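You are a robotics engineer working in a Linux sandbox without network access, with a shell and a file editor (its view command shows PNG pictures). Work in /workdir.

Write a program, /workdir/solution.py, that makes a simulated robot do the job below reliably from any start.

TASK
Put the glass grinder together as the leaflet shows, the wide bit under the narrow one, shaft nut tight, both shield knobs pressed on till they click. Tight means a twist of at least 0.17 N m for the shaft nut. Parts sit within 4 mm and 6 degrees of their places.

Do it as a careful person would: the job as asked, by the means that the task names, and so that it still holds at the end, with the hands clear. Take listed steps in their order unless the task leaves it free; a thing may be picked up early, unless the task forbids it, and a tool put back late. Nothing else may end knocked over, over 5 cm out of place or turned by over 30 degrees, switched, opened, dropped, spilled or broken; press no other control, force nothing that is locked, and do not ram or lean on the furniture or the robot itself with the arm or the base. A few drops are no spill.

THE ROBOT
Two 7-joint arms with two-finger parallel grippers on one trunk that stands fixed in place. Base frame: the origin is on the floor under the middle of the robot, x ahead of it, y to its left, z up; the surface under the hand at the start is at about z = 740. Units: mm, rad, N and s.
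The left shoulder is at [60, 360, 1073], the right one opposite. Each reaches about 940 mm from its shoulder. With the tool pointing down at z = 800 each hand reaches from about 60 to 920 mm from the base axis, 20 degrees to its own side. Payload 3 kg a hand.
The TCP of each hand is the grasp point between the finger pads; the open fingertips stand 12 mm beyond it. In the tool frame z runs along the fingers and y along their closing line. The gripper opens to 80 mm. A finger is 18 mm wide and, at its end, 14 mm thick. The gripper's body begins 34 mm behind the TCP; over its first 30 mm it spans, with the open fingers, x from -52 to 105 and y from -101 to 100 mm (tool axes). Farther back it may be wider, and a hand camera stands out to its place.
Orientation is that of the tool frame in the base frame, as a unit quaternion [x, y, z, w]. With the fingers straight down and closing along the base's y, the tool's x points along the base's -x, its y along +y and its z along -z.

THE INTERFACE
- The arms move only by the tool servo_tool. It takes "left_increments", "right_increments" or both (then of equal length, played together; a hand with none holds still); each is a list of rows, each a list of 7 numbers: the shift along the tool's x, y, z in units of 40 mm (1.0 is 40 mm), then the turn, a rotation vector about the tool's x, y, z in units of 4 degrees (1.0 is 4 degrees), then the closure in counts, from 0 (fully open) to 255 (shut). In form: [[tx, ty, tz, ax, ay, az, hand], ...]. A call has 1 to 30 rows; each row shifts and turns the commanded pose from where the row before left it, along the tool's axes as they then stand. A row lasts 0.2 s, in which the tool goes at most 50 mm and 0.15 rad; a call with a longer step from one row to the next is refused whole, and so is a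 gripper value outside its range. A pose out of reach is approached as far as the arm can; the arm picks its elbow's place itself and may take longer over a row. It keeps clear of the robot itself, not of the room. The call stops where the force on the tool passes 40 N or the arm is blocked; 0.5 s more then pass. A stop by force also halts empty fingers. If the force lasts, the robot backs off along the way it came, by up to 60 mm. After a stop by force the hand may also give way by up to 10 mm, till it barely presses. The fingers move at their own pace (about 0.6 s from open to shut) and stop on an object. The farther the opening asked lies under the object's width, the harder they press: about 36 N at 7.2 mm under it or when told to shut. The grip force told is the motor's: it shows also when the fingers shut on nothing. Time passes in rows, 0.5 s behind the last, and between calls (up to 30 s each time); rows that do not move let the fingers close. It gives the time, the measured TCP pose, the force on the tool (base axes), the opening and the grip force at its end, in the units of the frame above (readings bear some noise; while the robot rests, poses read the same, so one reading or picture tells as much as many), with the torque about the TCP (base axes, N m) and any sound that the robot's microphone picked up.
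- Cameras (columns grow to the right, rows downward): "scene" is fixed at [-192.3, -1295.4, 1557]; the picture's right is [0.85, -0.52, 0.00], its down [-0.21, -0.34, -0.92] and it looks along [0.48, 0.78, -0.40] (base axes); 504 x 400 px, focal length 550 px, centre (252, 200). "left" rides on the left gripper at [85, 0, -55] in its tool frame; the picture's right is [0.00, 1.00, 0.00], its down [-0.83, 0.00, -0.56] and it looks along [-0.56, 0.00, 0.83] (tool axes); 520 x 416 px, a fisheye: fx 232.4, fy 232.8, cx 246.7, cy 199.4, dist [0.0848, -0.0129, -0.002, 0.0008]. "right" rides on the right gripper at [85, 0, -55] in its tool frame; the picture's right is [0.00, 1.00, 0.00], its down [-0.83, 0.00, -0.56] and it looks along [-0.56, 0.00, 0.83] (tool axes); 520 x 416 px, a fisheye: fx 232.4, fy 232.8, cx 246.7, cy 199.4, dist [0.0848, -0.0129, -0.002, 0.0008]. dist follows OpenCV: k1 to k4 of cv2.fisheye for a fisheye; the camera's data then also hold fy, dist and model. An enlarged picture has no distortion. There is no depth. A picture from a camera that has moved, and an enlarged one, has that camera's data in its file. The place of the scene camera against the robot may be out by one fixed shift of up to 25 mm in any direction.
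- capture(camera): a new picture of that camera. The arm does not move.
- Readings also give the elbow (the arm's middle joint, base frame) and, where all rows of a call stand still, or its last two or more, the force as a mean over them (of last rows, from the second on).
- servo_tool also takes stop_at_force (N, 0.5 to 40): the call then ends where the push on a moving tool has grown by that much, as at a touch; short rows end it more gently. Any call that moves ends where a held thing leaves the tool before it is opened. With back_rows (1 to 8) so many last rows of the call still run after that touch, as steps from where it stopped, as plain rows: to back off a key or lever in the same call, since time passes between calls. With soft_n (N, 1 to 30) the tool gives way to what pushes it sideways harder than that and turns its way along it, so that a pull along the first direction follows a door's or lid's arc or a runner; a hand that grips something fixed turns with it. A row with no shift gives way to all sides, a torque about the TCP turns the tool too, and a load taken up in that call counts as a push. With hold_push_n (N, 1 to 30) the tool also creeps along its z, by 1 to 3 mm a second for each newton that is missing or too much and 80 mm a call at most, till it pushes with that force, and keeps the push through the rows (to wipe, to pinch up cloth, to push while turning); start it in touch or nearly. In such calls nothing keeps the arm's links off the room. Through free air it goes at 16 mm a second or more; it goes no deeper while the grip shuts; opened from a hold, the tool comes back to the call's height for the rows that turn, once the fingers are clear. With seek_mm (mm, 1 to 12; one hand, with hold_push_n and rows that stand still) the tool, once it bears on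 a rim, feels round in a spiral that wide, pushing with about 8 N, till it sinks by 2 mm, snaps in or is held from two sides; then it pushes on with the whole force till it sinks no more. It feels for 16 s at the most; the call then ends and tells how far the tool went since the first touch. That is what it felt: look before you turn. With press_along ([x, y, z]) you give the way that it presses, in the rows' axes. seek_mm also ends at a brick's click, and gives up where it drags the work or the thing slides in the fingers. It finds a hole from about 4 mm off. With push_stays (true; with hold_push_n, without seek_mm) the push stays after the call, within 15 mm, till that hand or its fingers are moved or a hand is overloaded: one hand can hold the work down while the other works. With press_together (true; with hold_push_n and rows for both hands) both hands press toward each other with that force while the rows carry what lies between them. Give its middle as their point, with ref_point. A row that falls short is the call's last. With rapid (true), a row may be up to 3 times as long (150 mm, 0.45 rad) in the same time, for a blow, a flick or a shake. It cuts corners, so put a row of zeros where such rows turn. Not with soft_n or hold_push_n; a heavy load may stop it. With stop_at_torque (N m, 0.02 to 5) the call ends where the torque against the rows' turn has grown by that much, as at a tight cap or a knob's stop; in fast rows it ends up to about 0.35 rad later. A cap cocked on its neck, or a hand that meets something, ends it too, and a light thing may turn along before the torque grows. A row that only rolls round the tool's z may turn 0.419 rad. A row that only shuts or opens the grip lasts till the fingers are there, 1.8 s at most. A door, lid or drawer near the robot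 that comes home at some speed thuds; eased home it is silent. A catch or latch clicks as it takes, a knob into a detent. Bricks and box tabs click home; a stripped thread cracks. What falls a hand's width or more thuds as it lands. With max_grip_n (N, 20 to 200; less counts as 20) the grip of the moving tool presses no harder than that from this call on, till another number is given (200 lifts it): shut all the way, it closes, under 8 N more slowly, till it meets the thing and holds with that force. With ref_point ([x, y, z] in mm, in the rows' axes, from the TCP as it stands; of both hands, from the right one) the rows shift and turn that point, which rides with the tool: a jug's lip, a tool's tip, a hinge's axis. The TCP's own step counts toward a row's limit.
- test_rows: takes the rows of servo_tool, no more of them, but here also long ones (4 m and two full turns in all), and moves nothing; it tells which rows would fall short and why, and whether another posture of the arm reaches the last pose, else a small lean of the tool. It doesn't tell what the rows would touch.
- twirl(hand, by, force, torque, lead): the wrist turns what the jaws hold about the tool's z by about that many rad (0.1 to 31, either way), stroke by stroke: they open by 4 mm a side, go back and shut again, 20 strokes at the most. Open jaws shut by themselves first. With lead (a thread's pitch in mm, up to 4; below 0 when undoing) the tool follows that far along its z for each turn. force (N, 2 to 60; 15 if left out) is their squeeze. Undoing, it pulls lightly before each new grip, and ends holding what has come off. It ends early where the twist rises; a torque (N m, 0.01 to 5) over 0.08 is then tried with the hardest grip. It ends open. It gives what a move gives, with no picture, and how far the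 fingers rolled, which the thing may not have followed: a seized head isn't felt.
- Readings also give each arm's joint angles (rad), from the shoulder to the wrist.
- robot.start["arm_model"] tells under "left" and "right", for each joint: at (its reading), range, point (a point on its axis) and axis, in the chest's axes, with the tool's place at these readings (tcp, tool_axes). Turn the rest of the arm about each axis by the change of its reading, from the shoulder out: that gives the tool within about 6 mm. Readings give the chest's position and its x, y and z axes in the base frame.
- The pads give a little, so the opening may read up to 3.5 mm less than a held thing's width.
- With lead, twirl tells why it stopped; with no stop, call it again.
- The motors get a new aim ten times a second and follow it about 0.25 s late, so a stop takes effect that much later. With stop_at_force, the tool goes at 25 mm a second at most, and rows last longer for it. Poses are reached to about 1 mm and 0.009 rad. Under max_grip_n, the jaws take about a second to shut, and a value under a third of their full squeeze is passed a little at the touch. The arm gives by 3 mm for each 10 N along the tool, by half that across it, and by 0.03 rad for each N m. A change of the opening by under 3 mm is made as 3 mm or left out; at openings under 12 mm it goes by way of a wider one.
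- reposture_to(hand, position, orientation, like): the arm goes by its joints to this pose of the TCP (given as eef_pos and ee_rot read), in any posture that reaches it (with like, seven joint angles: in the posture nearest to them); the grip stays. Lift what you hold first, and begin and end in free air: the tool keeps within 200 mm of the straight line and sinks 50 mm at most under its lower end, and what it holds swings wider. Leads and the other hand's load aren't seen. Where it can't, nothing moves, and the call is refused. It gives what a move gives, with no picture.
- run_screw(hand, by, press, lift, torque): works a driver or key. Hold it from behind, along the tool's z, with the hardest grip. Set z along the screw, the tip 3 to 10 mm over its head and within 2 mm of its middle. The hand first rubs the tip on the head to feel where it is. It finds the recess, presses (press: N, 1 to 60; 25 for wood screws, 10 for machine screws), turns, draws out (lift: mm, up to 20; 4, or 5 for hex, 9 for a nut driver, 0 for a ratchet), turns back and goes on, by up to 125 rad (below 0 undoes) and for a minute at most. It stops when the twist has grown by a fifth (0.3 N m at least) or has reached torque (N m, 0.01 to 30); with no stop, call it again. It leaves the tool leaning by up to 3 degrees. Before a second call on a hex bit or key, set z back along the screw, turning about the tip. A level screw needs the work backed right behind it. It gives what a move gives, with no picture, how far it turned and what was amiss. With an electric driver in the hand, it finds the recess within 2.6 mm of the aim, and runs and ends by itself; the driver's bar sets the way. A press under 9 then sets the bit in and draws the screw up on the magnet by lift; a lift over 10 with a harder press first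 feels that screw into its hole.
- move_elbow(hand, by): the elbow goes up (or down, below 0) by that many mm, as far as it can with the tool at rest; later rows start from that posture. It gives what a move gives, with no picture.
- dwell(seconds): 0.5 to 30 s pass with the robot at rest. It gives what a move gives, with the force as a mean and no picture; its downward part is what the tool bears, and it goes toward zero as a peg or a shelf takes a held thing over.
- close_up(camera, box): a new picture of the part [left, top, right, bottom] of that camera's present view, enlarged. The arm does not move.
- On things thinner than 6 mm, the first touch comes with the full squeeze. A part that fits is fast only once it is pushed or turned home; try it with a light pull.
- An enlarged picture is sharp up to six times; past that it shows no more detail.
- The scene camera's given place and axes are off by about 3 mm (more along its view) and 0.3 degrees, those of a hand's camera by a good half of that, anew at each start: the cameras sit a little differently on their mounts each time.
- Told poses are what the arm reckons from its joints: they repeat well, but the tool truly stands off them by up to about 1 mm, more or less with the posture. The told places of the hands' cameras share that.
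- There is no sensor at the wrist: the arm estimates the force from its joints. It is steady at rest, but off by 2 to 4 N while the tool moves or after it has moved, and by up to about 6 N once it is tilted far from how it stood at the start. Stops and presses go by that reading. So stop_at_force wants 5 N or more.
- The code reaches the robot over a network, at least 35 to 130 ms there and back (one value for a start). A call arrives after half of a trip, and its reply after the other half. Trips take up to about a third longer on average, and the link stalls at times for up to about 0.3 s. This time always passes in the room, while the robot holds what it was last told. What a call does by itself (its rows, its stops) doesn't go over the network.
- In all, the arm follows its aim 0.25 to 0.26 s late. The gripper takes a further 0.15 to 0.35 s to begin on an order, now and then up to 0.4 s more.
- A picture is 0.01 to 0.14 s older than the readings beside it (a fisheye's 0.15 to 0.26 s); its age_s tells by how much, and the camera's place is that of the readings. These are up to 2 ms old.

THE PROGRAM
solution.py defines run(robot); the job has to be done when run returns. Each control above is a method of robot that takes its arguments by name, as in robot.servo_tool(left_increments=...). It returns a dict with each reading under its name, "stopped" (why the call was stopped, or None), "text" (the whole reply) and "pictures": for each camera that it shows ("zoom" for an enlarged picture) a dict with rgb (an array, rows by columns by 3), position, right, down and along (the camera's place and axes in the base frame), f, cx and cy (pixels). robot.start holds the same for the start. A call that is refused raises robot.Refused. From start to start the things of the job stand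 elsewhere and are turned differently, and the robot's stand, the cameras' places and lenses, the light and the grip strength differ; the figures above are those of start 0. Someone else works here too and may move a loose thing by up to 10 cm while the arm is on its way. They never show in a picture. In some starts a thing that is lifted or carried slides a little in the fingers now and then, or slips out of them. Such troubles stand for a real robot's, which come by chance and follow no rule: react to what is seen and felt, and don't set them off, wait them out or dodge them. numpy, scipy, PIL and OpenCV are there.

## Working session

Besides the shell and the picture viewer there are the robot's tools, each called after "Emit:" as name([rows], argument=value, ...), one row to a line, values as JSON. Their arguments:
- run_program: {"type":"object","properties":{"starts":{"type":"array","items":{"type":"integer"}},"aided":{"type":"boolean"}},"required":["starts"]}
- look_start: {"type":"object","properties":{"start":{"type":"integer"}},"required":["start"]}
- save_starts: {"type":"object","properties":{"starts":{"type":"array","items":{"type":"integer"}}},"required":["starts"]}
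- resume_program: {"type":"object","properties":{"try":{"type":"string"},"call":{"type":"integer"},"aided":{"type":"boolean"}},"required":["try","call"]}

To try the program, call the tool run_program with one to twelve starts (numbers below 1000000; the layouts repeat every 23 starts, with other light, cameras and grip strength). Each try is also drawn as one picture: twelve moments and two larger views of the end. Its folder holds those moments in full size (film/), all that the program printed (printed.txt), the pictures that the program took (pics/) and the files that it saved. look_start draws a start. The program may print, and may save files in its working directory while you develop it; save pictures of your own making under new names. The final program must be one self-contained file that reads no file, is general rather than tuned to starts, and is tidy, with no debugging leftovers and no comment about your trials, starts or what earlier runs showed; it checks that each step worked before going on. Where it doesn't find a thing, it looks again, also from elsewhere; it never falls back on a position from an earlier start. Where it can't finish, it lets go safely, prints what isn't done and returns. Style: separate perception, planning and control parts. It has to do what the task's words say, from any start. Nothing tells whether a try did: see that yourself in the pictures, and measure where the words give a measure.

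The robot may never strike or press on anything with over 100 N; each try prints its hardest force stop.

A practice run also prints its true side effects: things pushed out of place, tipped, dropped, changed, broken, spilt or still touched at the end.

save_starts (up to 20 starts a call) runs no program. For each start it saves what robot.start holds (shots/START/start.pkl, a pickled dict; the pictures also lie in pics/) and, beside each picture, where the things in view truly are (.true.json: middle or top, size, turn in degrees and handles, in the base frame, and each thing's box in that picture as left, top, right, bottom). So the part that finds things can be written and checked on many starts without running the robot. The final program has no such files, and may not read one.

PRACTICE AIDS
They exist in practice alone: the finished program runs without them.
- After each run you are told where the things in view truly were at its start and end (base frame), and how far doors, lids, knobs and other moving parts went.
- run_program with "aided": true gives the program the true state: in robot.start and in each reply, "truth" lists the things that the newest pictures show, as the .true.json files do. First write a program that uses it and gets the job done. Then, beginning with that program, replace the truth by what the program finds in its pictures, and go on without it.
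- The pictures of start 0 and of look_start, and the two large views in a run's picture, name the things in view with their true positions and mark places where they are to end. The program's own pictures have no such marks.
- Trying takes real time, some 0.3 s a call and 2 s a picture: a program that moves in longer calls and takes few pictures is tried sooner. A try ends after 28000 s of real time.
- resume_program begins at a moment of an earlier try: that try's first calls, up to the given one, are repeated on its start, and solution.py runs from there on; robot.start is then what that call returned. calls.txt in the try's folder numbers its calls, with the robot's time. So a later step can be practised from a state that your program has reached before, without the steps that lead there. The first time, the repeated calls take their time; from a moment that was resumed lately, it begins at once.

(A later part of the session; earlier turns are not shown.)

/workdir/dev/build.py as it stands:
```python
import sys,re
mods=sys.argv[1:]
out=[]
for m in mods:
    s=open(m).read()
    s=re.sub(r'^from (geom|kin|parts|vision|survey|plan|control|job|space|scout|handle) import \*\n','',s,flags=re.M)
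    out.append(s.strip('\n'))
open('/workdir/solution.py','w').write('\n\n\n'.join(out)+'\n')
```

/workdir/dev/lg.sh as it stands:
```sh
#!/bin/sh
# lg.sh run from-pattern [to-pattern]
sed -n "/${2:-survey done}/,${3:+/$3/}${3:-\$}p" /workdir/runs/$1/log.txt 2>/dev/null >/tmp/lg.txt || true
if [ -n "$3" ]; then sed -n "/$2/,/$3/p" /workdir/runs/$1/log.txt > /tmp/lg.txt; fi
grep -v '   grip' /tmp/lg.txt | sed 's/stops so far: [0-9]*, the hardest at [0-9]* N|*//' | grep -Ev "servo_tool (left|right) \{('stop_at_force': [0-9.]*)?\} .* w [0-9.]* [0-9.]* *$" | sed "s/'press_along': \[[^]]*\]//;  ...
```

Emit:
run_program(starts=[223,224,225,226,227,228,229,230], aided=true)

```text
start 223: the program ran to its end; ended at 2253 s after 1336 calls; force stops 1, the hardest at 40 N; side effects: none; picture: runs/057_start223/film.png
truly, at the start (base frame, mm): grinder housing middle [622.0, 182.0, 815.0], turned -89.0 degrees; water tray middle [503.0, 450.0, 755.0], turned -136.0 degrees; work grid middle [735.0, 459.0, 748.0], turned -156.0 degrees; work grid middle [902.0, 557.0, 748.0], turned 36.0 degrees; shaft seal middle [781.0, -267.0, 744.0], turned -63.0 degrees; wide grinding bit middle [495.0, -218.0, 752.0], turned -22.0 degrees; narrow grinding bit middle [735.0, 34.0, 750.0], turned 78.0 degrees; wick sponge middle [495.0, 139.0, 761.0], turned -45.0 degrees; filler block middle [901.0, -148.0, 752.0], turned 81.0 degrees; straight fence middle [649.0, -283.0, 752.0], turned 109.0 degrees; wide splash guard middle [815.0, -183.0, 794.0], turned 0.0 degrees; narrow splash guard middle [815.0, -93.0, 794.0], turned 0.0 degrees; shield post middle [659.0, -128.0, 818.0], turned -89.0 degrees; narrow splash guard middle [815.0, -138.0, 794.0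], turned 0.0 degrees; shield post middle [661.0, -183.0, 818.0], turned -89.0 degrees; eye shield middle [643.0, 696.0, 750.0], turned -160.0 degrees
truly, at the end (base frame, mm): grinder housing middle [622.0, 182.0, 815.0], turned -89.0 degrees; water tray middle [617.0, 182.0, 825.0], turned 91.0 degrees; work grid middle [616.0, 227.0, 842.0], turned 91.0 degrees; work grid middle [618.0, 137.0, 842.0], turned -90.0 degrees; shaft seal middle [617.0, 182.0, 830.0], turned 8.0 degrees; wide grinding bit middle [617.0, 182.0, 846.0], turned 141.0 degrees; narrow grinding bit middle [616.0, 182.0, 868.0], turned 100.0 degrees; wick sponge middle [640.0, 183.0, 835.0], turned 91.0 degrees; filler block middle [594.0, 182.0, 826.0], turned -89.0 degrees; straight fence middle [565.0, 182.0, 843.0], turned 91.0 degrees; wide splash guard middle [709.0, 183.0, 852.0], turned 91.0 degrees; narrow splash guard middle [666.0, 290.0, 852.0], turned 1.0 degrees; shield post middle [615.0, 289.0, 874.0], turned -42.0 degrees; narrow splash guard middle [669.0, 80.0, 852.0], turned 1.0 degrees; shield post middle [618.0, 75.0, 874.0], turned -118.0 degrees; eye shield middle [616.0, 183.0, 935.0], turned 91.0 degrees
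wick sponge: the wick sponge is not in the fingers
wick sponge: the wick sponge is not in the fingers
wick sponge: the wick sponge has slipped
narrow bit: the narrow bit is not where it was

start 224: the program ran to its end; ended at 1847 s after 1095 calls; force stops 0; side effects: none; picture: runs/057_start224/film.png
truly, at the start (base frame, mm): grinder housing middle [679.0, 234.0, 815.0], turned 159.0 degrees; water tray middle [555.0, 496.0, 755.0], turned 173.0 degrees; work grid middle [762.0, 470.0, 748.0], turned -6.0 degrees; work grid middle [902.0, 635.0, 748.0], turned -176.0 degrees; shaft seal middle [625.0, -316.0, 744.0], turned 41.0 degrees; wide grinding bit middle [486.0, -201.0, 752.0], turned -168.0 degrees; narrow grinding bit middle [624.0, -229.0, 750.0], turned -26.0 degrees; wick sponge middle [737.0, 27.0, 761.0], turned -9.0 degrees; filler block middle [531.0, 11.0, 766.0], turned 37.0 degrees; straight fence middle [492.0, 138.0, 752.0], turned 72.0 degrees; wide splash guard middle [842.0, -196.0, 794.0], turned -14.0 degrees; narrow splash guard middle [863.0, -108.0, 794.0], turned -14.0 degrees; shield post middle [675.0, -130.0, 818.0], turned -90.0 degrees; narrow splash guard middle [852.0, -152.0, 794.0], turned -14.0 degrees; shield post middle [675.0, -185.0, 818.0], turned -90.0 degrees; eye shield middle [606.0, 648.0, 750.0], turned -174.0 degrees
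truly, at the end (base frame, mm): grinder housing middle [679.0, 234.0, 815.0], turned 159.0 degrees; water tray middle [682.0, 239.0, 825.0], turned 159.0 degrees; work grid middle [723.0, 223.0, 842.0], turned -21.0 degrees; work grid middle [640.0, 256.0, 842.0], turned 159.0 degrees; shaft seal middle [681.0, 239.0, 830.0], turned -164.0 degrees; wide grinding bit middle [681.0, 239.0, 846.0], turned 116.0 degrees; narrow grinding bit middle [681.0, 239.0, 868.0], turned -76.0 degrees; wick sponge middle [674.0, 219.0, 835.0], turned -21.0 degrees; filler block middle [690.0, 261.0, 826.0], turned 159.0 degrees; straight fence middle [700.0, 289.0, 843.0], turned 158.0 degrees; wide splash guard middle [648.0, 153.0, 852.0], turned -21.0 degrees; narrow splash guard middle [564.0, 231.0, 853.0], turned 69.0 degrees; shield post middle [781.0, 200.0, 874.0], turned -36.0 degrees; narrow splash guard middle [763.0, 153.0, 852.0], turned 69.0 degrees; shield post middle [581.0, 278.0, 874.0], turned 85.0 degrees; eye shield middle [680.0, 240.0, 935.0], turned 159.0 degrees
water tray: the water tray is not where it was

start 225: the program ran to its end; ended at 1988 s after 1225 calls; force stops 0; side effects: none; picture: runs/057_start225/film.png
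truly, at the start (base frame, mm): grinder housing middle [664.0, 184.0, 815.0], turned -88.0 degrees; water tray middle [565.0, 447.0, 755.0], turned -11.0 degrees; work grid middle [768.0, 468.0, 748.0], turned 20.0 degrees; work grid middle [850.0, 672.0, 748.0], turned 176.0 degrees; shaft seal middle [571.0, 31.0, 751.0], turned -173.0 degrees; wide grinding bit middle [527.0, -163.0, 766.0], turned -94.0 degrees; narrow grinding bit middle [614.0, -238.0, 750.0], turned 68.0 degrees; wick sponge middle [516.0, 122.0, 761.0], turned -24.0 degrees; filler block middle [492.0, 18.0, 752.0], turned 34.0 degrees; straight fence middle [747.0, 13.0, 754.0], turned -159.0 degrees; wide splash guard middle [873.0, -193.0, 794.0], turned 15.0 degrees; narrow splash guard middle [850.0, -106.0, 794.0], turned 15.0 degrees; shield post middle [675.0, -130.0, 818.0], turned -90.0 degrees; narrow splash guard middle [862.0, -149.0, 794.0], turned 15.0 degrees; shield post middle [675.0, -185.0, 818.0], turned -90.0 degrees; eye shield middle [477.0, 629.0, 750.0], turned 11.0 degrees
truly, at the end (base frame, mm): grinder housing middle [663.0, 184.0, 815.0], turned -88.0 degrees; water tray middle [659.0, 184.0, 825.0], turned -88.0 degrees; work grid middle [657.0, 229.0, 842.0], turned 92.0 degrees; work grid middle [660.0, 139.0, 842.0], turned -88.0 degrees; shaft seal middle [659.0, 184.0, 830.0], turned 145.0 degrees; wide grinding bit middle [658.0, 184.0, 846.0], turned 60.0 degrees; narrow grinding bit middle [658.0, 184.0, 868.0], turned -8.0 degrees; wick sponge middle [682.0, 185.0, 835.0], turned 92.0 degrees; filler block middle [637.0, 183.0, 826.0], turned 92.0 degrees; straight fence middle [607.0, 182.0, 843.0], turned -89.0 degrees; wide splash guard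 middle [746.0, 188.0, 852.0], turned 92.0 degrees; narrow splash guard middle [704.0, 293.0, 852.0], turned 2.0 degrees; shield post middle [655.0, 291.0, 874.0], turned -58.0 degrees; narrow splash guard middle [712.0, 83.0, 852.0], turned 2.0 degrees; shield post middle [662.0, 77.0, 874.0], turned -73.0 degrees; eye shield middle [659.0, 184.0, 935.0], turned -88.0 degrees
filler block: the filler block has slid in the fingers

start 226: the program ran to its end; ended at 1948 s after 1194 calls; force stops 1, the hardest at 48 N; side effects: none; picture: runs/057_start226/film.png
truly, at the start (base frame, mm): grinder housing middle [542.0, 91.0, 815.0], turned 9.0 degrees; water tray middle [554.0, 352.0, 755.0], turned 45.0 degrees; work grid middle [747.0, 395.0, 748.0], turned -10.0 degrees; work grid middle [885.0, 382.0, 748.0], turned -2.0 degrees; shaft seal middle [433.0, -285.0, 744.0], turned 171.0 degrees; wide grinding bit middle [723.0, -42.0, 752.0], turned -96.0 degrees; narrow grinding bit middle [689.0, -345.0, 750.0], turned -147.0 degrees; wick sponge middle [468.0, -165.0, 761.0], turned 90.0 degrees; filler block middle [810.0, -356.0, 752.0], turned -62.0 degrees; straight fence middle [593.0, -370.0, 746.0], turned -108.0 degrees; wide splash guard middle [895.0, -293.0, 794.0], turned 10.0 degrees; narrow splash guard middle [880.0, -204.0, 794.0], turned 10.0 degrees; shield post middle [675.0, -230.0, 818.0], turned -90.0 degrees; narrow splash guard middle [888.0, -248.0, 794.0], turned 10.0 degrees; shield post middle [675.0, -285.0, 818.0], turned -90.0 degrees; eye shield middle [737.0, 569.0, 750.0], turned -14.0 degrees
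truly, at the end (base frame, mm): grinder housing middle [542.0, 91.0, 815.0], turned 9.0 degrees; water tray middle [542.0, 86.0, 825.0], turned 9.0 degrees; work grid middle [497.0, 79.0, 842.0], turned -171.0 degrees; work grid middle [587.0, 93.0, 842.0], turned 8.0 degrees; shaft seal middle [543.0, 86.0, 830.0], turned -162.0 degrees; wide grinding bit middle [543.0, 86.0, 846.0], turned -77.0 degrees; narrow grinding bit middle [543.0, 86.0, 868.0], turned -51.0 degrees; wick sponge middle [539.0, 109.0, 835.0], turned -171.0 degrees; filler block middle [546.0, 64.0, 826.0], turned 9.0 degrees; straight fence middle [550.0, 34.0, 843.0], turned -171.0 degrees; wide splash guard middle [529.0, 176.0, 853.0], turned 9.0 degrees; narrow splash guard middle [429.0, 120.0, 852.0], turned -81.0 degrees; shield post middle [649.0, 102.0, 874.0], turned 68.0 degrees; narrow splash guard middle [637.0, 151.0, 852.0], turned 99.0 degrees; shield post middle [437.0, 70.0, 874.0], turned 27.0 degrees; eye shield middle [543.0, 85.0, 935.0], turned 8.0 degrees
filler block: the filler block is not in the fingers
filler block: the filler block has slid in the fingers
filler block: the right arm did not get through: stopped in row 7 (right hand): the force on the tool passed its limit at 48 N (the readings are from after the stop); the commanded pose is now the measured one
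filler block: the filler block has slid in the fingers
narrow bit: the narrow bit is not where it was
eye shield: the eye shield is not in the fingers

start 227: the program ran to its end; ended at 2267 s after 1323 calls; force stops 1, the hardest at 40 N; side effects: none; picture: runs/057_start227/film.png
truly, at the start (base frame, mm): grinder housing middle [548.0, 49.0, 815.0], turned 172.0 degrees; water tray middle [515.0, 326.0, 755.0], turned 174.0 degrees; work grid middle [758.0, 298.0, 748.0], turned -20.0 degrees; work grid middle [901.0, 513.0, 748.0], turned 143.0 degrees; shaft seal middle [747.0, -99.0, 744.0], turned 104.0 degrees; wide grinding bit middle [649.0, -350.0, 752.0], turned -48.0 degrees; narrow grinding bit middle [563.0, -329.0, 748.0], turned 2.0 degrees; wick sponge middle [774.0, 75.0, 761.0], turned 37.0 degrees; filler block middle [583.0, -381.0, 752.0], turned 83.0 degrees; straight fence middle [498.0, -200.0, 752.0], turned 70.0 degrees; wide splash guard middle [805.0, -286.0, 794.0], turned 0.0 degrees; narrow splash guard middle [804.0, -196.0, 794.0], turned 0.0 degrees; shield post middle [675.0, -230.0, 818.0], turned -90.0 degrees; narrow splash guard middle [805.0, -241.0, 794.0], turned 0.0 degrees; shield post middle [675.0, -285.0, 818.0], turned -90.0 degrees; eye shield middle [666.0, 614.0, 750.0], turned 0.0 degrees
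truly, at the end (base frame, mm): grinder housing middle [548.0, 49.0, 815.0], turned 172.0 degrees; water tray middle [549.0, 54.0, 825.0], turned 172.0 degrees; work grid middle [505.0, 60.0, 842.0], turned 172.0 degrees; work grid middle [595.0, 49.0, 842.0], turned -8.0 degrees; shaft seal middle [549.0, 54.0, 830.0], turned 120.0 degrees; wide grinding bit middle [549.0, 54.0, 846.0], turned 103.0 degrees; narrow grinding bit middle [549.0, 54.0, 868.0], turned -1.0 degrees; wick sponge middle [546.0, 32.0, 835.0], turned -8.0 degrees; filler block middle [552.0, 77.0, 826.0], turned -8.0 degrees; straight fence middle [556.0, 107.0, 843.0], turned 173.0 degrees; wide splash guard middle [537.0, -33.0, 852.0], turned -8.0 degrees; narrow splash guard middle [441.0, 19.0, 852.0], turned 82.0 degrees; shield post middle [443.0, 68.0, 874.0], turned -51.0 degrees; narrow splash guard middle [647.0, -9.0, 852.0], turned 82.0 degrees; shield post middle [655.0, 40.0, 874.0], turned -115.0 degrees; eye shield middle [548.0, 55.0, 935.0], turned 172.0 degrees
filler block: the filler block is not in the fingers
filler block: the right arm did not get through: out of reach
filler block: the right arm did not get through: out of reach
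filler block: the right arm did not get through: out of reach
filler block: the right arm did not get through: out of reach
filler block: the right arm did not get through: out of reach
filler block: the right arm did not get through: out of reach
filler block: the right arm did not get through: out of reach
filler block: the right arm did not get through: out of reach
filler block: the right arm did not get through: out of reach
work grid: the work grid does not go into its seat
work grid: the work grid has slid in the fingers

start 228: the program ran to its end; ended at 1903 s after 1121 calls; force stops 0; side effects: none; picture: runs/057_start228/film.png
truly, at the start (base frame, mm): grinder housing middle [662.0, 184.0, 815.0], turned -20.0 degrees; water tray middle [428.0, 454.0, 755.0], turned -120.0 degrees; work grid middle [697.0, 466.0, 748.0], turned 1.0 degrees; work grid middle [892.0, 602.0, 748.0], turned -171.0 degrees; shaft seal middle [728.0, -74.0, 744.0], turned 173.0 degrees; wide grinding bit middle [483.0, -111.0, 752.0], turned 33.0 degrees; narrow grinding bit middle [485.0, 70.0, 750.0], turned -98.0 degrees; wick sponge middle [874.0, -240.0, 761.0], turned -128.0 degrees; filler block middle [508.0, -42.0, 752.0], turned -85.0 degrees; straight fence middle [604.0, -86.0, 766.0], turned 80.0 degrees; wide splash guard middle [846.0, -159.0, 794.0], turned -27.0 degrees; narrow splash guard middle [887.0, -78.0, 794.0], turned -27.0 degrees; shield post middle [675.0, -130.0, 818.0], turned -90.0 degrees; narrow splash guard middle [866.0, -118.0, 794.0], turned -27.0 degrees; shield post middle [675.0, -185.0, 818.0], turned -90.0 degrees; eye shield middle [649.0, 660.0, 750.0], turned 15.0 degrees
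truly, at the end (base frame, mm): grinder housing middle [661.0, 184.0, 815.0], turned -20.0 degrees; water tray middle [660.0, 178.0, 825.0], turned 160.0 degrees; work grid middle [617.0, 193.0, 842.0], turned 160.0 degrees; work grid middle [702.0, 164.0, 842.0], turned -20.0 degrees; shaft seal middle [660.0, 179.0, 830.0], turned -167.0 degrees; wide grinding bit middle [660.0, 179.0, 846.0], turned -169.0 degrees; narrow grinding bit middle [659.0, 179.0, 868.0], turned -89.0 degrees; wick sponge middle [667.0, 200.0, 835.0], turned 160.0 degrees; filler block middle [652.0, 157.0, 826.0], turned 160.0 degrees; straight fence middle [642.0, 129.0, 843.0], turned 161.0 degrees; wide splash guard middle [690.0, 261.0, 852.0], turned -20.0 degrees; narrow splash guard middle [776.0, 190.0, 852.0], turned 70.0 degrees; shield post middle [559.0, 216.0, 874.0], turned -63.0 degrees; narrow splash guard middle [578.0, 261.0, 852.0], turned 70.0 degrees; shield post middle [760.0, 142.0, 874.0], turned -19.0 degrees; eye shield middle [660.0, 178.0, 935.0], turned -20.0 degrees

start 229: the program ran to its end; ended at 1866 s after 1057 calls; force stops 0; side effects: none; picture: runs/057_start229/film.png
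truly, at the start (base frame, mm): grinder housing middle [562.0, 110.0, 815.0], turned 179.0 degrees; water tray middle [543.0, 373.0, 755.0], turned 124.0 degrees; work grid middle [735.0, 394.0, 748.0], turned -15.0 degrees; work grid middle [907.0, 566.0, 748.0], turned 17.0 degrees; shaft seal middle [579.0, -182.0, 758.0], turned -31.0 degrees; wide grinding bit middle [793.0, 84.0, 752.0], turned -130.0 degrees; narrow grinding bit middle [560.0, -56.0, 750.0], turned 88.0 degrees; wick sponge middle [774.0, -61.0, 761.0], turned -25.0 degrees; filler block middle [830.0, 172.0, 752.0], turned 136.0 degrees; straight fence middle [750.0, -306.0, 752.0], turned -142.0 degrees; wide splash guard middle [888.0, -193.0, 794.0], turned -21.0 degrees; narrow splash guard middle [919.0, -109.0, 794.0], turned -21.0 degrees; shield post middle [725.0, -180.0, 818.0], turned -90.0 degrees; narrow splash guard middle [903.0, -151.0, 794.0], turned -21.0 degrees; shield post middle [725.0, -235.0, 818.0], turned -90.0 degrees; eye shield middle [646.0, 624.0, 750.0], turned -31.0 degrees
truly, at the end (base frame, mm): grinder housing middle [561.0, 110.0, 815.0], turned 179.0 degrees; water tray middle [561.0, 115.0, 825.0], turned -1.0 degrees; work grid middle [607.0, 114.0, 842.0], turned -1.0 degrees; work grid middle [516.0, 116.0, 842.0], turned 179.0 degrees; shaft seal middle [561.0, 115.0, 830.0], turned 77.0 degrees; wide grinding bit middle [561.0, 115.0, 846.0], turned -70.0 degrees; narrow grinding bit middle [561.0, 115.0, 868.0], turned 107.0 degrees; wick sponge middle [561.0, 93.0, 835.0], turned -1.0 degrees; filler block middle [562.0, 138.0, 826.0], turned -1.0 degrees; straight fence middle [562.0, 167.0, 843.0], turned 178.0 degrees; wide splash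 guard middle [560.0, 23.0, 852.0], turned -1.0 degrees; narrow splash guard middle [453.0, 67.0, 852.0], turned -91.0 degrees; shield post middle [454.0, 117.0, 874.0], turned -60.0 degrees; narrow splash guard middle [667.0, 63.0, 852.0], turned 89.0 degrees; shield post middle [668.0, 113.0, 874.0], turned -74.0 degrees; eye shield middle [561.0, 115.0, 935.0], turned -1.0 degrees
water tray: the water tray is not in the fingers
narrow guard: the narrow guard has slid in the fingers

start 230: the program ran to its end; ended at 2012 s after 1224 calls; force stops 0; side effects: none; picture: runs/057_start230/film.png
truly, at the start (base frame, mm): grinder housing middle [665.0, 190.0, 815.0], turned -1.0 degrees; water tray middle [564.0, 450.0, 755.0], turned 41.0 degrees; work grid middle [765.0, 392.0, 748.0], turned 8.0 degrees; work grid middle [780.0, 605.0, 748.0], turned -29.0 degrees; shaft seal middle [400.0, 170.0, 744.0], turned -33.0 degrees; wide grinding bit middle [585.0, -269.0, 752.0], turned 155.0 degrees; narrow grinding bit middle [544.0, -246.0, 750.0], turned 91.0 degrees; wick sponge middle [805.0, -13.0, 761.0], turned -162.0 degrees; filler block middle [744.0, -119.0, 752.0], turned 79.0 degrees; straight fence middle [700.0, 13.0, 759.0], turned -161.0 degrees; wide splash guard middle [856.0, -191.0, 794.0], turned 3.0 degrees; narrow splash guard middle [850.0, -101.0, 794.0], turned 3.0 degrees; shield post middle [673.0, -129.0, 818.0], turned -91.0 degrees; narrow splash guard middle [853.0, -146.0, 794.0], turned 3.0 degrees; shield post middle [672.0, -184.0, 818.0], turned -91.0 degrees; eye shield middle [563.0, 656.0, 750.0], turned -177.0 degrees
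truly, at the end (base frame, mm): grinder housing middle [665.0, 190.0, 815.0], turned -1.0 degrees; water tray middle [665.0, 185.0, 825.0], turned -1.0 degrees; work grid middle [620.0, 186.0, 842.0], turned 179.0 degrees; work grid middle [710.0, 185.0, 842.0], turned -1.0 degrees; shaft seal middle [665.0, 185.0, 830.0], turned 7.0 degrees; wide grinding bit middle [665.0, 185.0, 846.0], turned -90.0 degrees; narrow grinding bit middle [665.0, 186.0, 868.0], turned 97.0 degrees; wick sponge middle [664.0, 208.0, 835.0], turned -1.0 degrees; filler block middle [665.0, 163.0, 826.0], turned -1.0 degrees; straight fence middle [664.0, 134.0, 843.0], turned -180.0 degrees; wide splash guard middle [667.0, 273.0, 852.0], turned -1.0 degrees; narrow splash guard middle [772.0, 233.0, 853.0], turned 89.0 degrees; shield post middle [558.0, 187.0, 874.0], turned -57.0 degrees; narrow splash guard middle [558.0, 238.0, 852.0], turned 89.0 degrees; shield post middle [772.0, 183.0, 874.0], turned -6.0 degrees; eye shield middle [664.0, 186.0, 935.0], turned 179.0 degrees
filler block: the filler block is not where it was
shield post: the shield post has slid in the fingers
eye shield: the eye shield has slid in the fingers
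```

```bash
cd /workdir/dev; for s in 223 224 225 226 227 228 229 230; do echo $s $(grep -c MISHAP ../runs/057_start$s/log.txt) $(tail -2 ../runs/057_start$s/log.txt | cut -c1-80 | tr '\n' ' '); done; W=175 ./lg.sh 057_start227 '===== filler' '===== wick' | grep -v "group\|refit\|held" | head -42
```

```text
223 4 [250 c1336 t2253] not done: [] [250 c1336 t2253] END cpu 155 real 1920 mem 249
224 1 [218 c1095 t1846] not done: [] [218 c1095 t1846] END cpu 96 real 1592 mem 424
225 1 [231 c1225 t1988] not done: [] [231 c1225 t1988] END cpu 130 real 1789 mem 245
226 6 [240 c1194 t1948] not done: [] [240 c1194 t1948] END cpu 102 real 1703 mem 245
227 14 [250 c1323 t2267] not done: [] [250 c1323 t2267] END cpu 142 real 1953 mem 256
228 0 [222 c1121 t1903] not done: [] [222 c1121 t1903] END cpu 87 real 1594 mem 241
229 2 [214 c1057 t1866] not done: [] [214 c1057 t1866] END cpu 105 real 1581 mem 241
230 3 [239 c1224 t2012] not done: [] [239 c1224 t2012] END cpu 130 real 1780 mem 241
[84 c360 t609] ===== filler block state02_360.pkl cpu 71 real 497
[84 c360 t609] route filler block [583. -381. 753.] ('1.2', 'right', '[586. -381. 765.] yaw -7 lean 15', 'direct [553. 80. 839.] yaw 82 lean 15') 0.3s
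[85 c366 t620] near filler block [583.4 -380.7 753. ] yaw 82.7 tilt 0.1 err [0.4 0.3 1. ] d [0.1 -0.1 -0. 0.1 0.1 -0.2] s 0.99 [84]
[86 c375 t632] route filler block [583. -381. 800.] ('0.4', 'right', '[585. -381. 812.] yaw -7 lean 15', 'direct [553. 79. 839.] yaw 82 lean 16')
[86 c378 t639] MISHAP the filler block is not in the fingers
[88 c387 t653] examine filler block [539.5 -28.9 818.7] yaw 81.9 tilt 89.8 err [-120.5 62.1 52.7] score 0.07 2.2s
[92 c404 t683] examine filler block [660. -90.6 766.7] yaw 29.6 tilt 89.9 err [0. 0.4 0.7] score 0.83 1.0s
[92 c404 t683] route filler block [660. -91. 767.] ('4.9', 'right', '[659. -95. 775.] yaw 74 lean 30', 'rest [374. 217. 761.] yaw 160 lean 49') 2.7s
[93 c409 t695] near filler block [659.8 -90.9 766.3] yaw 2.8 tilt 90.0 err [-0.2 0.1 0.3] d [-0.2 -0.3 -0.4 -0.1 -0. -0.3] s 0.98 [92]
[94 c423 t711] route filler block [660. -91. 813.] ('3.7', 'right', '[658. -95. 821.] yaw 74 lean 30', 'rest [374. 217. 760.] yaw 160 lean 49')
[94 c426 t720] right {} [374.9, 217.3, 950.1] F [0.2, -2.9, -2.6] w 16.0 30.6 right hand out of reach, approached as far as the arm can: row 3 (row 3: the arm would meet the o
[94 c426 t720] MISHAP the right arm did not get through: out of reach
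[94 c427 t722] route filler block [381. 215. 984.] ('3.6', 'right', '[374. 217. 990.] yaw 160 lean 49', 'rest [374. 217. 760.] yaw 160 lean 49')
[94 c428 t724] right {} [374.1, 217.1, 950.6] F [-0.1, -1.6, -2.8] w 16.0 30.8 right hand out of reach, approached as far as the arm can: row 3 (row 3: the arm would meet the 
[94 c428 t724] MISHAP the right arm did not get through: out of reach
[94 c429 t726] route filler block [381. 215. 985.] ('3.6', 'right', '[374. 217. 990.] yaw 160 lean 49', 'rest [374. 217. 760.] yaw 160 lean 49')
[94 c430 t727] right {} [373.9, 217.1, 952.5] F [1.0, -1.4, -1.4] w 16.0 31.2 right hand out of reach, approached as far as the arm can: row 3 (row 3: the arm would meet the o
[94 c430 t727] MISHAP the right arm did not get through: out of reach
[94 c431 t729] route filler block [380. 215. 987.] ('3.6', 'right', '[374. 217. 993.] yaw 160 lean 49', 'rest [374. 217. 760.] yaw 160 lean 49')
[94 c432 t731] right {} [373.6, 217.0, 952.6] F [1.9, -0.9, -1.2] w 16.0 30.7 right hand out of reach, approached as far as the arm can: row 3 (row 3: the arm would meet the o
[94 c432 t731] MISHAP the right arm did not get through: out of reach
[94 c433 t733] route filler block [380. 215. 987.] ('3.6', 'right', '[374. 217. 993.] yaw 160 lean 49', 'rest [374. 217. 760.] yaw 160 lean 49')
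[94 c434 t734] right {} [373.5, 217.3, 953.1] F [1.6, -1.0, -2.3] w 16.0 31.2 right hand out of reach, approached as far as the arm can: row 3 (row 3: the arm would meet the o
[94 c434 t734] MISHAP the right arm did not get through: out of reach
[94 c435 t736] route filler block [379. 215. 987.] ('3.6', 'right', '[373. 217. 993.] yaw 160 lean 49', 'rest [374. 217. 760.] yaw 160 lean 49')
[94 c436 t738] right {} [373.3, 217.3, 952.4] F [2.1, -2.1, -0.1] w 16.0 30.6 right hand out of reach, approached as far as the arm can: row 3 (row 3: the arm would meet the o
[94 c436 t738] MISHAP the right arm did not get through: out of reach
[94 c437 t740] route filler block [380. 215. 987.] ('3.6', 'right', '[374. 217. 993.] yaw 160 lean 49', 'rest [374. 217. 760.] yaw 160 lean 49')
[94 c438 t741] right {} [373.3, 217.2, 952.7] F [0.1, -1.3, -1.3] w 16.0 31.8 right hand out of reach, approached as far as the arm can: row 3 (row 3: the arm would meet the o
[94 c438 t741] MISHAP the right arm did not get through: out of reach
[94 c439 t743] route filler block [379. 215. 987.] ('3.6', 'right', '[373. 217. 993.] yaw 160 lean 49', 'rest [374. 217. 760.] yaw 160 lean 49')
[94 c440 t745] right {} [373.1, 217.6, 952.3] F [-0.8, -0.8, -2.3] w 16.0 31.0 right hand out of reach, approached as far as the arm can: row 3 (row 3: the arm would meet the 
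[94 c440 t745] MISHAP the right arm did not get through: out of reach
[94 c441 t747] route filler block [379. 215. 987.] ('3.6', 'right', '[373. 217. 993.] yaw 160 lean 49', 'rest [374. 217. 760.] yaw 160 lean 49')
[94 c442 t748] right {} [373.9, 216.9, 952.3] F [1.5, -1.3, -1.5] w 16.0 30.8 right hand out of reach, approached as far as the arm can: row 3 (row 3: the arm would meet the o
[94 c442 t748] MISHAP the right arm did not get through: out of reach
[94 c445 t752] MISHAP the filler block is not in the fingers
[96 c451 t762] examine filler block [383.9 210.9 748.1] yaw 4.6 tilt 90.0 err [-133.1 35.9 -3.9] score 0.00 1.5s
[98 c457 t771] examine filler block [487.1 141.7 752.5] yaw 82.1 tilt 0.2 err [-29.9 -33.3 0.5] score 0.00 1.7s
[102 c472 t798] examine filler block [516.7 175.1 752. ] yaw 54.7 tilt 90.1 err [-0.3 0.1 -0. ] score 0.96 0.2s
[102 c472 t798] route filler block [517. 175. 752.] ('10.9', 'left', '[519. 181. 763.] yaw 67 lean 30', 'rest [382. 221. 763.] yaw 70 lean 30') 1.9s
[103 c478 t813] near filler block [516.9 174.9 752. ] yaw 29.8 tilt 90.0 err [-0.1 -0.1 0. ] d [0.2 -0.1 0. -0.2 0.1 0.3] s 0.97 [102]
```

```bash
cd /workdir/dev; W=175 ./lg.sh 057_start226 '===== filler' '===== wick' | grep -v "group\|refit" | head -34
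```

```text
[79 c318 t510] ===== filler block state02_318.pkl cpu 43 real 399
[79 c318 t510] route filler block [810. -356. 751.] ('1.8', 'right', '[807. -357. 767.] yaw 28 lean 15', 'direct [546. 61. 842.] yaw 99 lean 15') 0.6s
[80 c325 t526] near filler block [809.7 -356.2 751.9] yaw 117.8 tilt 0.3 err [-0.3 -0.2 -0.1] d [-0.2 -0.4 0.6 -0. 0. 0.3] s 1.00 [79]
[81 c334 t537] held filler block d(tool) [-0.9 -0. -0.5 0.1 -1. 0. ] err [0.1 -0.5 -1. ] [80]
[81 c334 t537] route filler block [810. -356. 799.] ('0.8', 'right', '[807. -358. 814.] yaw 28 lean 15', 'direct [547. 60. 841.] yaw 99 lean 14')
[81 c335 t540] right {} [740.4, -250.5, 944.3] F [-0.7, 0.1, -0.8] w 0.0 30.3 heard: thud|stop 14: the held thing left the tool
[81 c337 t543] MISHAP the filler block is not in the fingers
[83 c345 t555] examine filler block [722.6 -248.1 751.2] yaw 89.9 tilt 90.1 err [-16.4 72.9 3.2] score 0.06 1.6s
[87 c361 t584] examine filler block [737.4 -322.1 748. ] yaw 29.9 tilt 90.1 err [-1.6 -1.1 -0. ] score 0.71 1.7s
[87 c361 t584] route filler block [737. -322. 748.] ('6.8', 'right', '[740. -333. 758.] yaw -76 lean 45', 'direct [548. 54. 838.] yaw 99 lean 45') 3.5s
[88 c366 t597] near filler block [738. -320.9 748.3] yaw 30.7 tilt 90.0 err [-1. 0.1 0.3] d [0.6 1.2 0.3 -0. -0. 0.8] s 1.00 [87]
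[89 c377 t609] held filler block d(tool) [2. -0.4 2.5 1.2 -1.6 -0.9] err [-0.2 0.3 0.3] [88]
[89 c377 t609] route filler block [737. -318. 795.] ('2.4', 'right', '[741. -332. 806.] yaw -75 lean 45', 'direct [548. 54. 842.] yaw 98 lean 43')
[92 c385 t623] held filler block d(tool) [-1.9 0.2 1.8 -0.8 -1.5 0.8] err [-0.1 1.6 0.1] [91]
[93 c389 t627] held filler block d(tool) [-1.5 -0.2 -7.9 -1.7 -40. 0.7] err [0.3 -2.4 6.8] [92]
[93 c389 t627] MISHAP the filler block has slid in the fingers
[93 c390 t630] route filler block [547. 59. 886.] ('2.3', 'right', '[548. 51. 894.] yaw 99 lean 42', 'rest [381. -101. 764.] yaw 170 lean 2')
[94 c394 t638] held filler block d(tool) [1.9 0.3 6.6 1.4 35.2 -0.9] err [0.2 -0.1 0.3] [93]
[94 c395 t640] right {} [386.8, -100.7, 781.0] F [0.6, 0.3, -0.8] w 23.1 39.4 stop 7: the force on the tool passed its limit at 48 N (the readings are from after the stop)
[94 c395 t640] MISHAP the right arm did not get through: stop 7: the force on the tool passed its limit at 48 N (the readings are from after the stop)
[94 c396 t643] route filler block [379. -100. 804.] ('1.7', 'right', '[386. -101. 821.] yaw 170 lean 28', 'direct [548. 54. 843.] yaw 98 lean 37')
[97 c402 t652] held filler block d(tool) [-0.1 -0.1 1.8 0.3 11.3 0.2] err [-0.6 1.7 -0.4] [96]
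[97 c402 t652] MISHAP the filler block has slid in the fingers
[97 c403 t654] route filler block [547. 65. 902.] ('2.6', 'right', '[548. 54. 918.] yaw 99 lean 37', 'direct [548. 50. 841.] yaw 99 lean 48')
[100 c409 t660] held filler block d(tool) [0.1 0. -0.2 0. -0.1 0.2] err [0.3 1.5 -0.4] [99]
[101 c413 t664] held filler block d(tool) [0. -0.2 0. 0.2 0. -0. ] err [-0.1 1.5 0.2] [100]
[101 c421 t673] lowered, left -0.2
[103 c428 t683] SEATED [0.9 0.6] s 0.68 TRUE off [-0. 1. -0.] tilt 180 [101, 102]
[103 c428 t683] ===== wick sponge state03_428.pkl cpu 53 real 516
```

```bash
cd /workdir; ls; ls dev src; wc -l src/*.py; cat dev/mk.sh
```

```text
dev
lay.py
lay2.py
pics
runs
shots
solution.py
src
start0
dev:
ba.py
ba2.py
build.py
chk.py
cl.py
clean_049.py
crop.py
d2.py
data.py
e1.py
e10.py
e11.py
e2.py
e3.py
e4.py
e5.py
e6.py
e7.py
e8.py
e9.py
ends.py
fit1.py
fit2.py
geom_old.py
last.sh
lg.sh
lib0.py
lib1.py
log.py
mk.sh
mont.py
np.py
pa.sh
pc.py
pm.py
pmodels.py
q.py
res.sh
sh.sh
sim.py
slips.py
src_042
src_044
src_046
src_048
sub.py
t10.py
t11.py
t12.py
t13.py
t14.py
t15.py
t16.py
t17.py
t18.py
t19.py
t2.py
t20.py
t21.py
t22.py
t23.py
t24.py
t25.py
t26.py
t27.py
t28.py
t29.py
t3.py
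t30.py
t31.py
t32.py
t33.py
t34.py
t35.py
t36.py
t37.py
t38.py
t39.py
t4.py
t40.py
t41.py
t42.py
t5.py
t50.py
t51.py
t52.py
t53.py
t6.py
t60.py
t61.py
t62.py
t63.py
t64.py
t65.py
t66.py
t7.py
t8.py
t9.py
t_kin.py
tmap.py
tri.py
und.py

src:
control.py
geom.py
handle.py
job.py
kin.py
parts.py
plan.py
scout.py
space.py
survey.py
vision.py
   200 src/control.py
   318 src/geom.py
   186 src/handle.py
   409 src/job.py
   139 src/kin.py
   343 src/parts.py
   506 src/plan.py
   217 src/scout.py
   192 src/space.py
   398 src/survey.py
   363 src/vision.py
  3271 total
#!/bin/sh
# usage: mk.sh extra dev files
cd /workdir/dev
M=""
for m in geom parts vision survey kin space plan control scout handle job; do [ -f ../src/$m.py ] && M="$M ../src/$m.py"; done
python3 build.py $M "$@" && python3 -c "import ast;ast.parse(open('/workdir/solution.py').read())" && wc -l /workdir/solution.py
```

```bash
cd /workdir; cat src/handle.py
```

```text
from scout import *

# ======================================================================
# CONTROL: picking up, setting down and handing over
# ======================================================================

TOUCH = 7.0
DRAGGING = 10.0
SLIDING = {HOUSING: 38.0, BOARD: 28.0, RACK: 28.0}
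STAND_OFF = 50.0
GIVE = 0.3


class Handler(Scout):
    """Takes parts up and passes them on, and checks each move by sight and by feel.

    shunned holds the grasps that have been tried lately; others are preferred to them.
    """

    def __init__(self, robot):
        super().__init__(robot)
        self.shunned = []

    def fetch(self, thing, stance):
        """Picks a thing up and lifts it clear."""
        self.take_hold(thing, stance)
        for rack in self.scene.of_kind(RACK):
            if rack.has_in_slot(thing):
                return self.unrack(stance.arm, rack)
        return self.lift(stance.arm)

    def take_hold(self, thing, stance):
        arm, grasp, kind = stance.arm, stance.grasp, thing.kind
        own, out = inverse(thing.pose) @ stance.tool, way_out(stance.tool)
        self.shunned.append(stance.tool)
        self.go(arm, withdrawn(arm, stance.tool, out * STAND_OFF))
        arm.set_opening(stance.opening)
        self.confirm(thing, arm.views(carry(thing.pose, kind.shape.corners)))
        tool = thing.pose @ own
        arm.slide(moved(tool, out * 25))
        if arm.feel(tool, TOUCH, 4.0):
            raise Mishap(f"the fingers met something on their way to the {kind.name}")
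        arm.aim(tool)
        hold = inverse(grasp.pose)
        if grasp.is_by_tips:
            arm.feel(moved(tool, -Z * 5.5), TOUCH, 1.0)
            hold = inverse(arm.pose) @ thing.pose
        arm.grip(thing, grasp, hold)

    def confirm(self, thing, views):
        """Fits a standing thing's pose anew; it counts as lost if it is not there any more."""
        pose, score = find_near(thing.kind, thing.pose, views, self.scene.bodies(thing), patch(3, 1.2, X, Y))
        pose = rolled_right(thing.kind, pose, views, self.scene.bodies(thing))
        if score < DOUBTFUL or thing.kind.gap(pose, thing.pose)[0] > 4:
            self.forget(thing, may_stand=True)
            raise Mishap(f"the {thing.kind.name} is not where it was")
        thing.pose = pose

    def lift(self, arm):
        """Draws the load out of whatever it stands in."""
        space, (shape, pose) = Space(self.obstacles()), arm.load.body
        rise = next((rise for rise in (22, 35, 50, 65) if space.room(shape, moved(pose, Z * rise), 2.0) > 0), 80)
        if arm.feel(withdrawn(arm, arm.pose, Z * rise), 15.0, 5.0):
            raise Mishap(f"the {arm.load.kind.name} is caught")
        arm.slide(withdrawn(arm, arm.pose, Z * 25))
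        self.check_hold(arm)

    def unrack(self, arm, rack):
        """Draws a guard out of its slot, upright; should it jam and take the rack along, it goes back and leans outward."""
        for pose in [leant_outward(arm.load, rack, lean) for lean in (0.0, 2.0, 3.5)]:
            arm.feel(arm.bearing(pose), TOUCH, 3.0)
            self.lift(arm)
            views = arm.views(carry(rack.pose, RACK.shape.corners))
            if find_level(RACK, rack.pose, 12, 9, views, self.scene.bodies(rack))[1] > (DOUBTFUL + LIKELY) / 2:
                return

    def check_hold(self, arm, views=None):
        """Measures how the load sits in the fingers, and whether it is there at all; tells whether it has slid."""
        arm.check_grip()
        thing, kind = arm.load, arm.load.kind
        views = views or arm.views(carry(thing.pose, kind.shape.corners))
        blockers = [*self.scene.bodies(thing), (hand_shape(round(arm.opening)), arm.pose)]
        thing.pose = find_held(kind, arm.hold, arm.pose, min(1.0, (arm.opening + GIVE) / arm.grasp.width), views, blockers)
        distance, angle = kind.gap(arm.pose @ arm.hold, thing.pose)
        arm.hold = inverse(arm.pose) @ thing.pose
        return distance > 3 or angle > 4

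    def require_hold(self, arm, views=None):
        """Like check_hold, where a move has been planned for how the load sat."""
        if self.check_hold(arm, views):
            raise Mishap(f"the {arm.load.kind.name} has slid in the fingers")

    def side_views(self, arm, points):
        """Pictures of some points by the faces of a hand's load, taken by the other hand if it can get there."""
        other, thing, views = self.other(arm), arm.load, []
        holder = arm_bodies(arm, arm.pose, arm.joints, arm.opening)
        _, tool = find_viewpoint([other], thing.centre, thing.kind.shape.radius, Space([*self.obstacles(), *holder, thing.body]),
                                 holder, edge_on(arm.pose, thing.centre))
        if tool is not None:
            with contextlib.suppress(Mishap):
                self.travel(other, tool)
                views = other.views(points)
            self.park(other)
        return views

    def lower(self, arm, pose):
        """Lets the load down to a pose; tells how far above it the load met something."""
        tool = arm.bearing(pose)
        if arm.pose[2, 3] > tool[2, 3] + 14 and arm.feel(moved(tool, Z * 10), TOUCH, 4.0):
            return arm.pose[2, 3] - tool[2, 3]
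        arm.feel(moved(tool, -Z * 1.5), TOUCH, 1.5)
        return arm.pose[2, 3] - tool[2, 3]

    def let_go(self, arm):
        """Opens the fingers and draws them clear."""
        arm.release()
        out = way_out(arm.pose)
        arm.slide(withdrawn(arm, arm.pose, out * STAND_OFF), 10.0)

    def set_down(self, arm, stance):
        """Puts the load on the table, and looks how it has come to rest; returns it."""
        thing, pose = arm.load, stance.part
        self.go(arm, arm.bearing(moved(pose, Z * 35)))
        self.check_hold(arm)
        arm.aim(arm.bearing(moved(pose, Z * 8)))
        self.lower(arm, pose)
        self.let_go(arm)
        return self.find_again(thing)

    def slide(self, group, way):
        """Takes a group of things by one of them, slides it along the table, and measures it anew."""
        handle, stance = plan_slide(self.arms, group, way, self.obstacles(*group), self.shunned) or (None, None)
        if stance is None:
            raise Mishap(f"no hand can slide the {group[0].kind.name}")
        arm, poses, self.kept = stance.arm, [thing.pose for thing in group], group
        try:
            self.take_hold(handle, stance)
            arm.load, start = None, arm.pose
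            arm.feel(moved(start, way), SLIDING[group[0].kind], 5.0)
            poses = [moved(pose, (arm.pose - start)[:3, 3] * (1, 1, 0)) for pose in poses]
            self.let_go(arm)
        finally:
            arm.load, self.kept = None, []
            for thing, pose in zip(group, poses):
                thing.pose = pose
            (self.measure_loads if group[0].kind in LOADS else self.measure_housing)(group)

    def drag(self, thing, start, end):
        """Draws a flat thing along the table under the fingertips, and looks where it has got to."""
        arm = start.arm
        self.go(arm, withdrawn(arm, start.tool, Z * STAND_OFF))
        arm.set_opening(start.grasp.opening)
        self.confirm(thing, arm.views(carry(thing.pose, thing.kind.shape.corners)))
        arm.slide(moved(start.tool, Z * 10))
        arm.feel(moved(start.tool, -Z * (HOVER + 5)), TOUCH, 2.0)
        touch, way = arm.pose, end.tool[:3, 3] - start.tool[:3, 3]
        arm.press(DRAGGING, [touch] * 4 + straight(touch, moved(touch, way), 6.0))
        thing.pose = moved(thing.pose, (arm.pose[:3, 3] - touch[:3, 3]) * (1, 1, 0))
        arm.servo(straight(arm.pose, moved(arm.pose, Z * STAND_OFF), 8.0))
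        self.find_again(thing)

    def hand_over(self, give, take):
        """Passes the load of one hand to the other."""
        giver, taker, thing, own = give.arm, take.arm, give.arm.load, take.grasp.pose
        corners = thing.kind.shape.corners
        self.go(giver, give.tool)
        self.require_hold(giver)
        if thing.kind.is_slim and (views := self.side_views(giver, carry(thing.pose, 1.4 * corners - 0.4 * thing.kind.shape.centre))):
            self.require_hold(giver, views)
        self.travel(taker, thing.pose @ own @ shift(0, 0, -65))
        try:
            taker.set_opening(take.grasp.opening + 6)
            blockers = [*self.scene.bodies(thing), (hand_shape(round(giver.opening)), giver.pose)]
            sliding = 0.02 if thing.kind.is_slim else 1.0
            trust = belief((1.5 * sliding, 1.5, 1.5 * sliding), (0.7, 0.7 * sliding, 0.7), taker.pose[:3, :3])
            pose, _ = refit(thing.kind, thing.pose, taker.views(carry(thing.pose, corners)), blockers, trust)
            taker.slide(pose @ own @ shift(0, 0, -30))
            if taker.feel(pose @ own, TOUCH, 4.0):
                raise Mishap(f"the hands met over the {thing.kind.name}")
            taker.aim(pose @ own)
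            taker.grip(thing, take.grasp, inverse(own))
            giver.release()
        finally:
            empty = giver if taker.load else taker
            empty.slide(empty.pose @ shift(0, 0, -65), 10.0)
        self.check_hold(taker)
```

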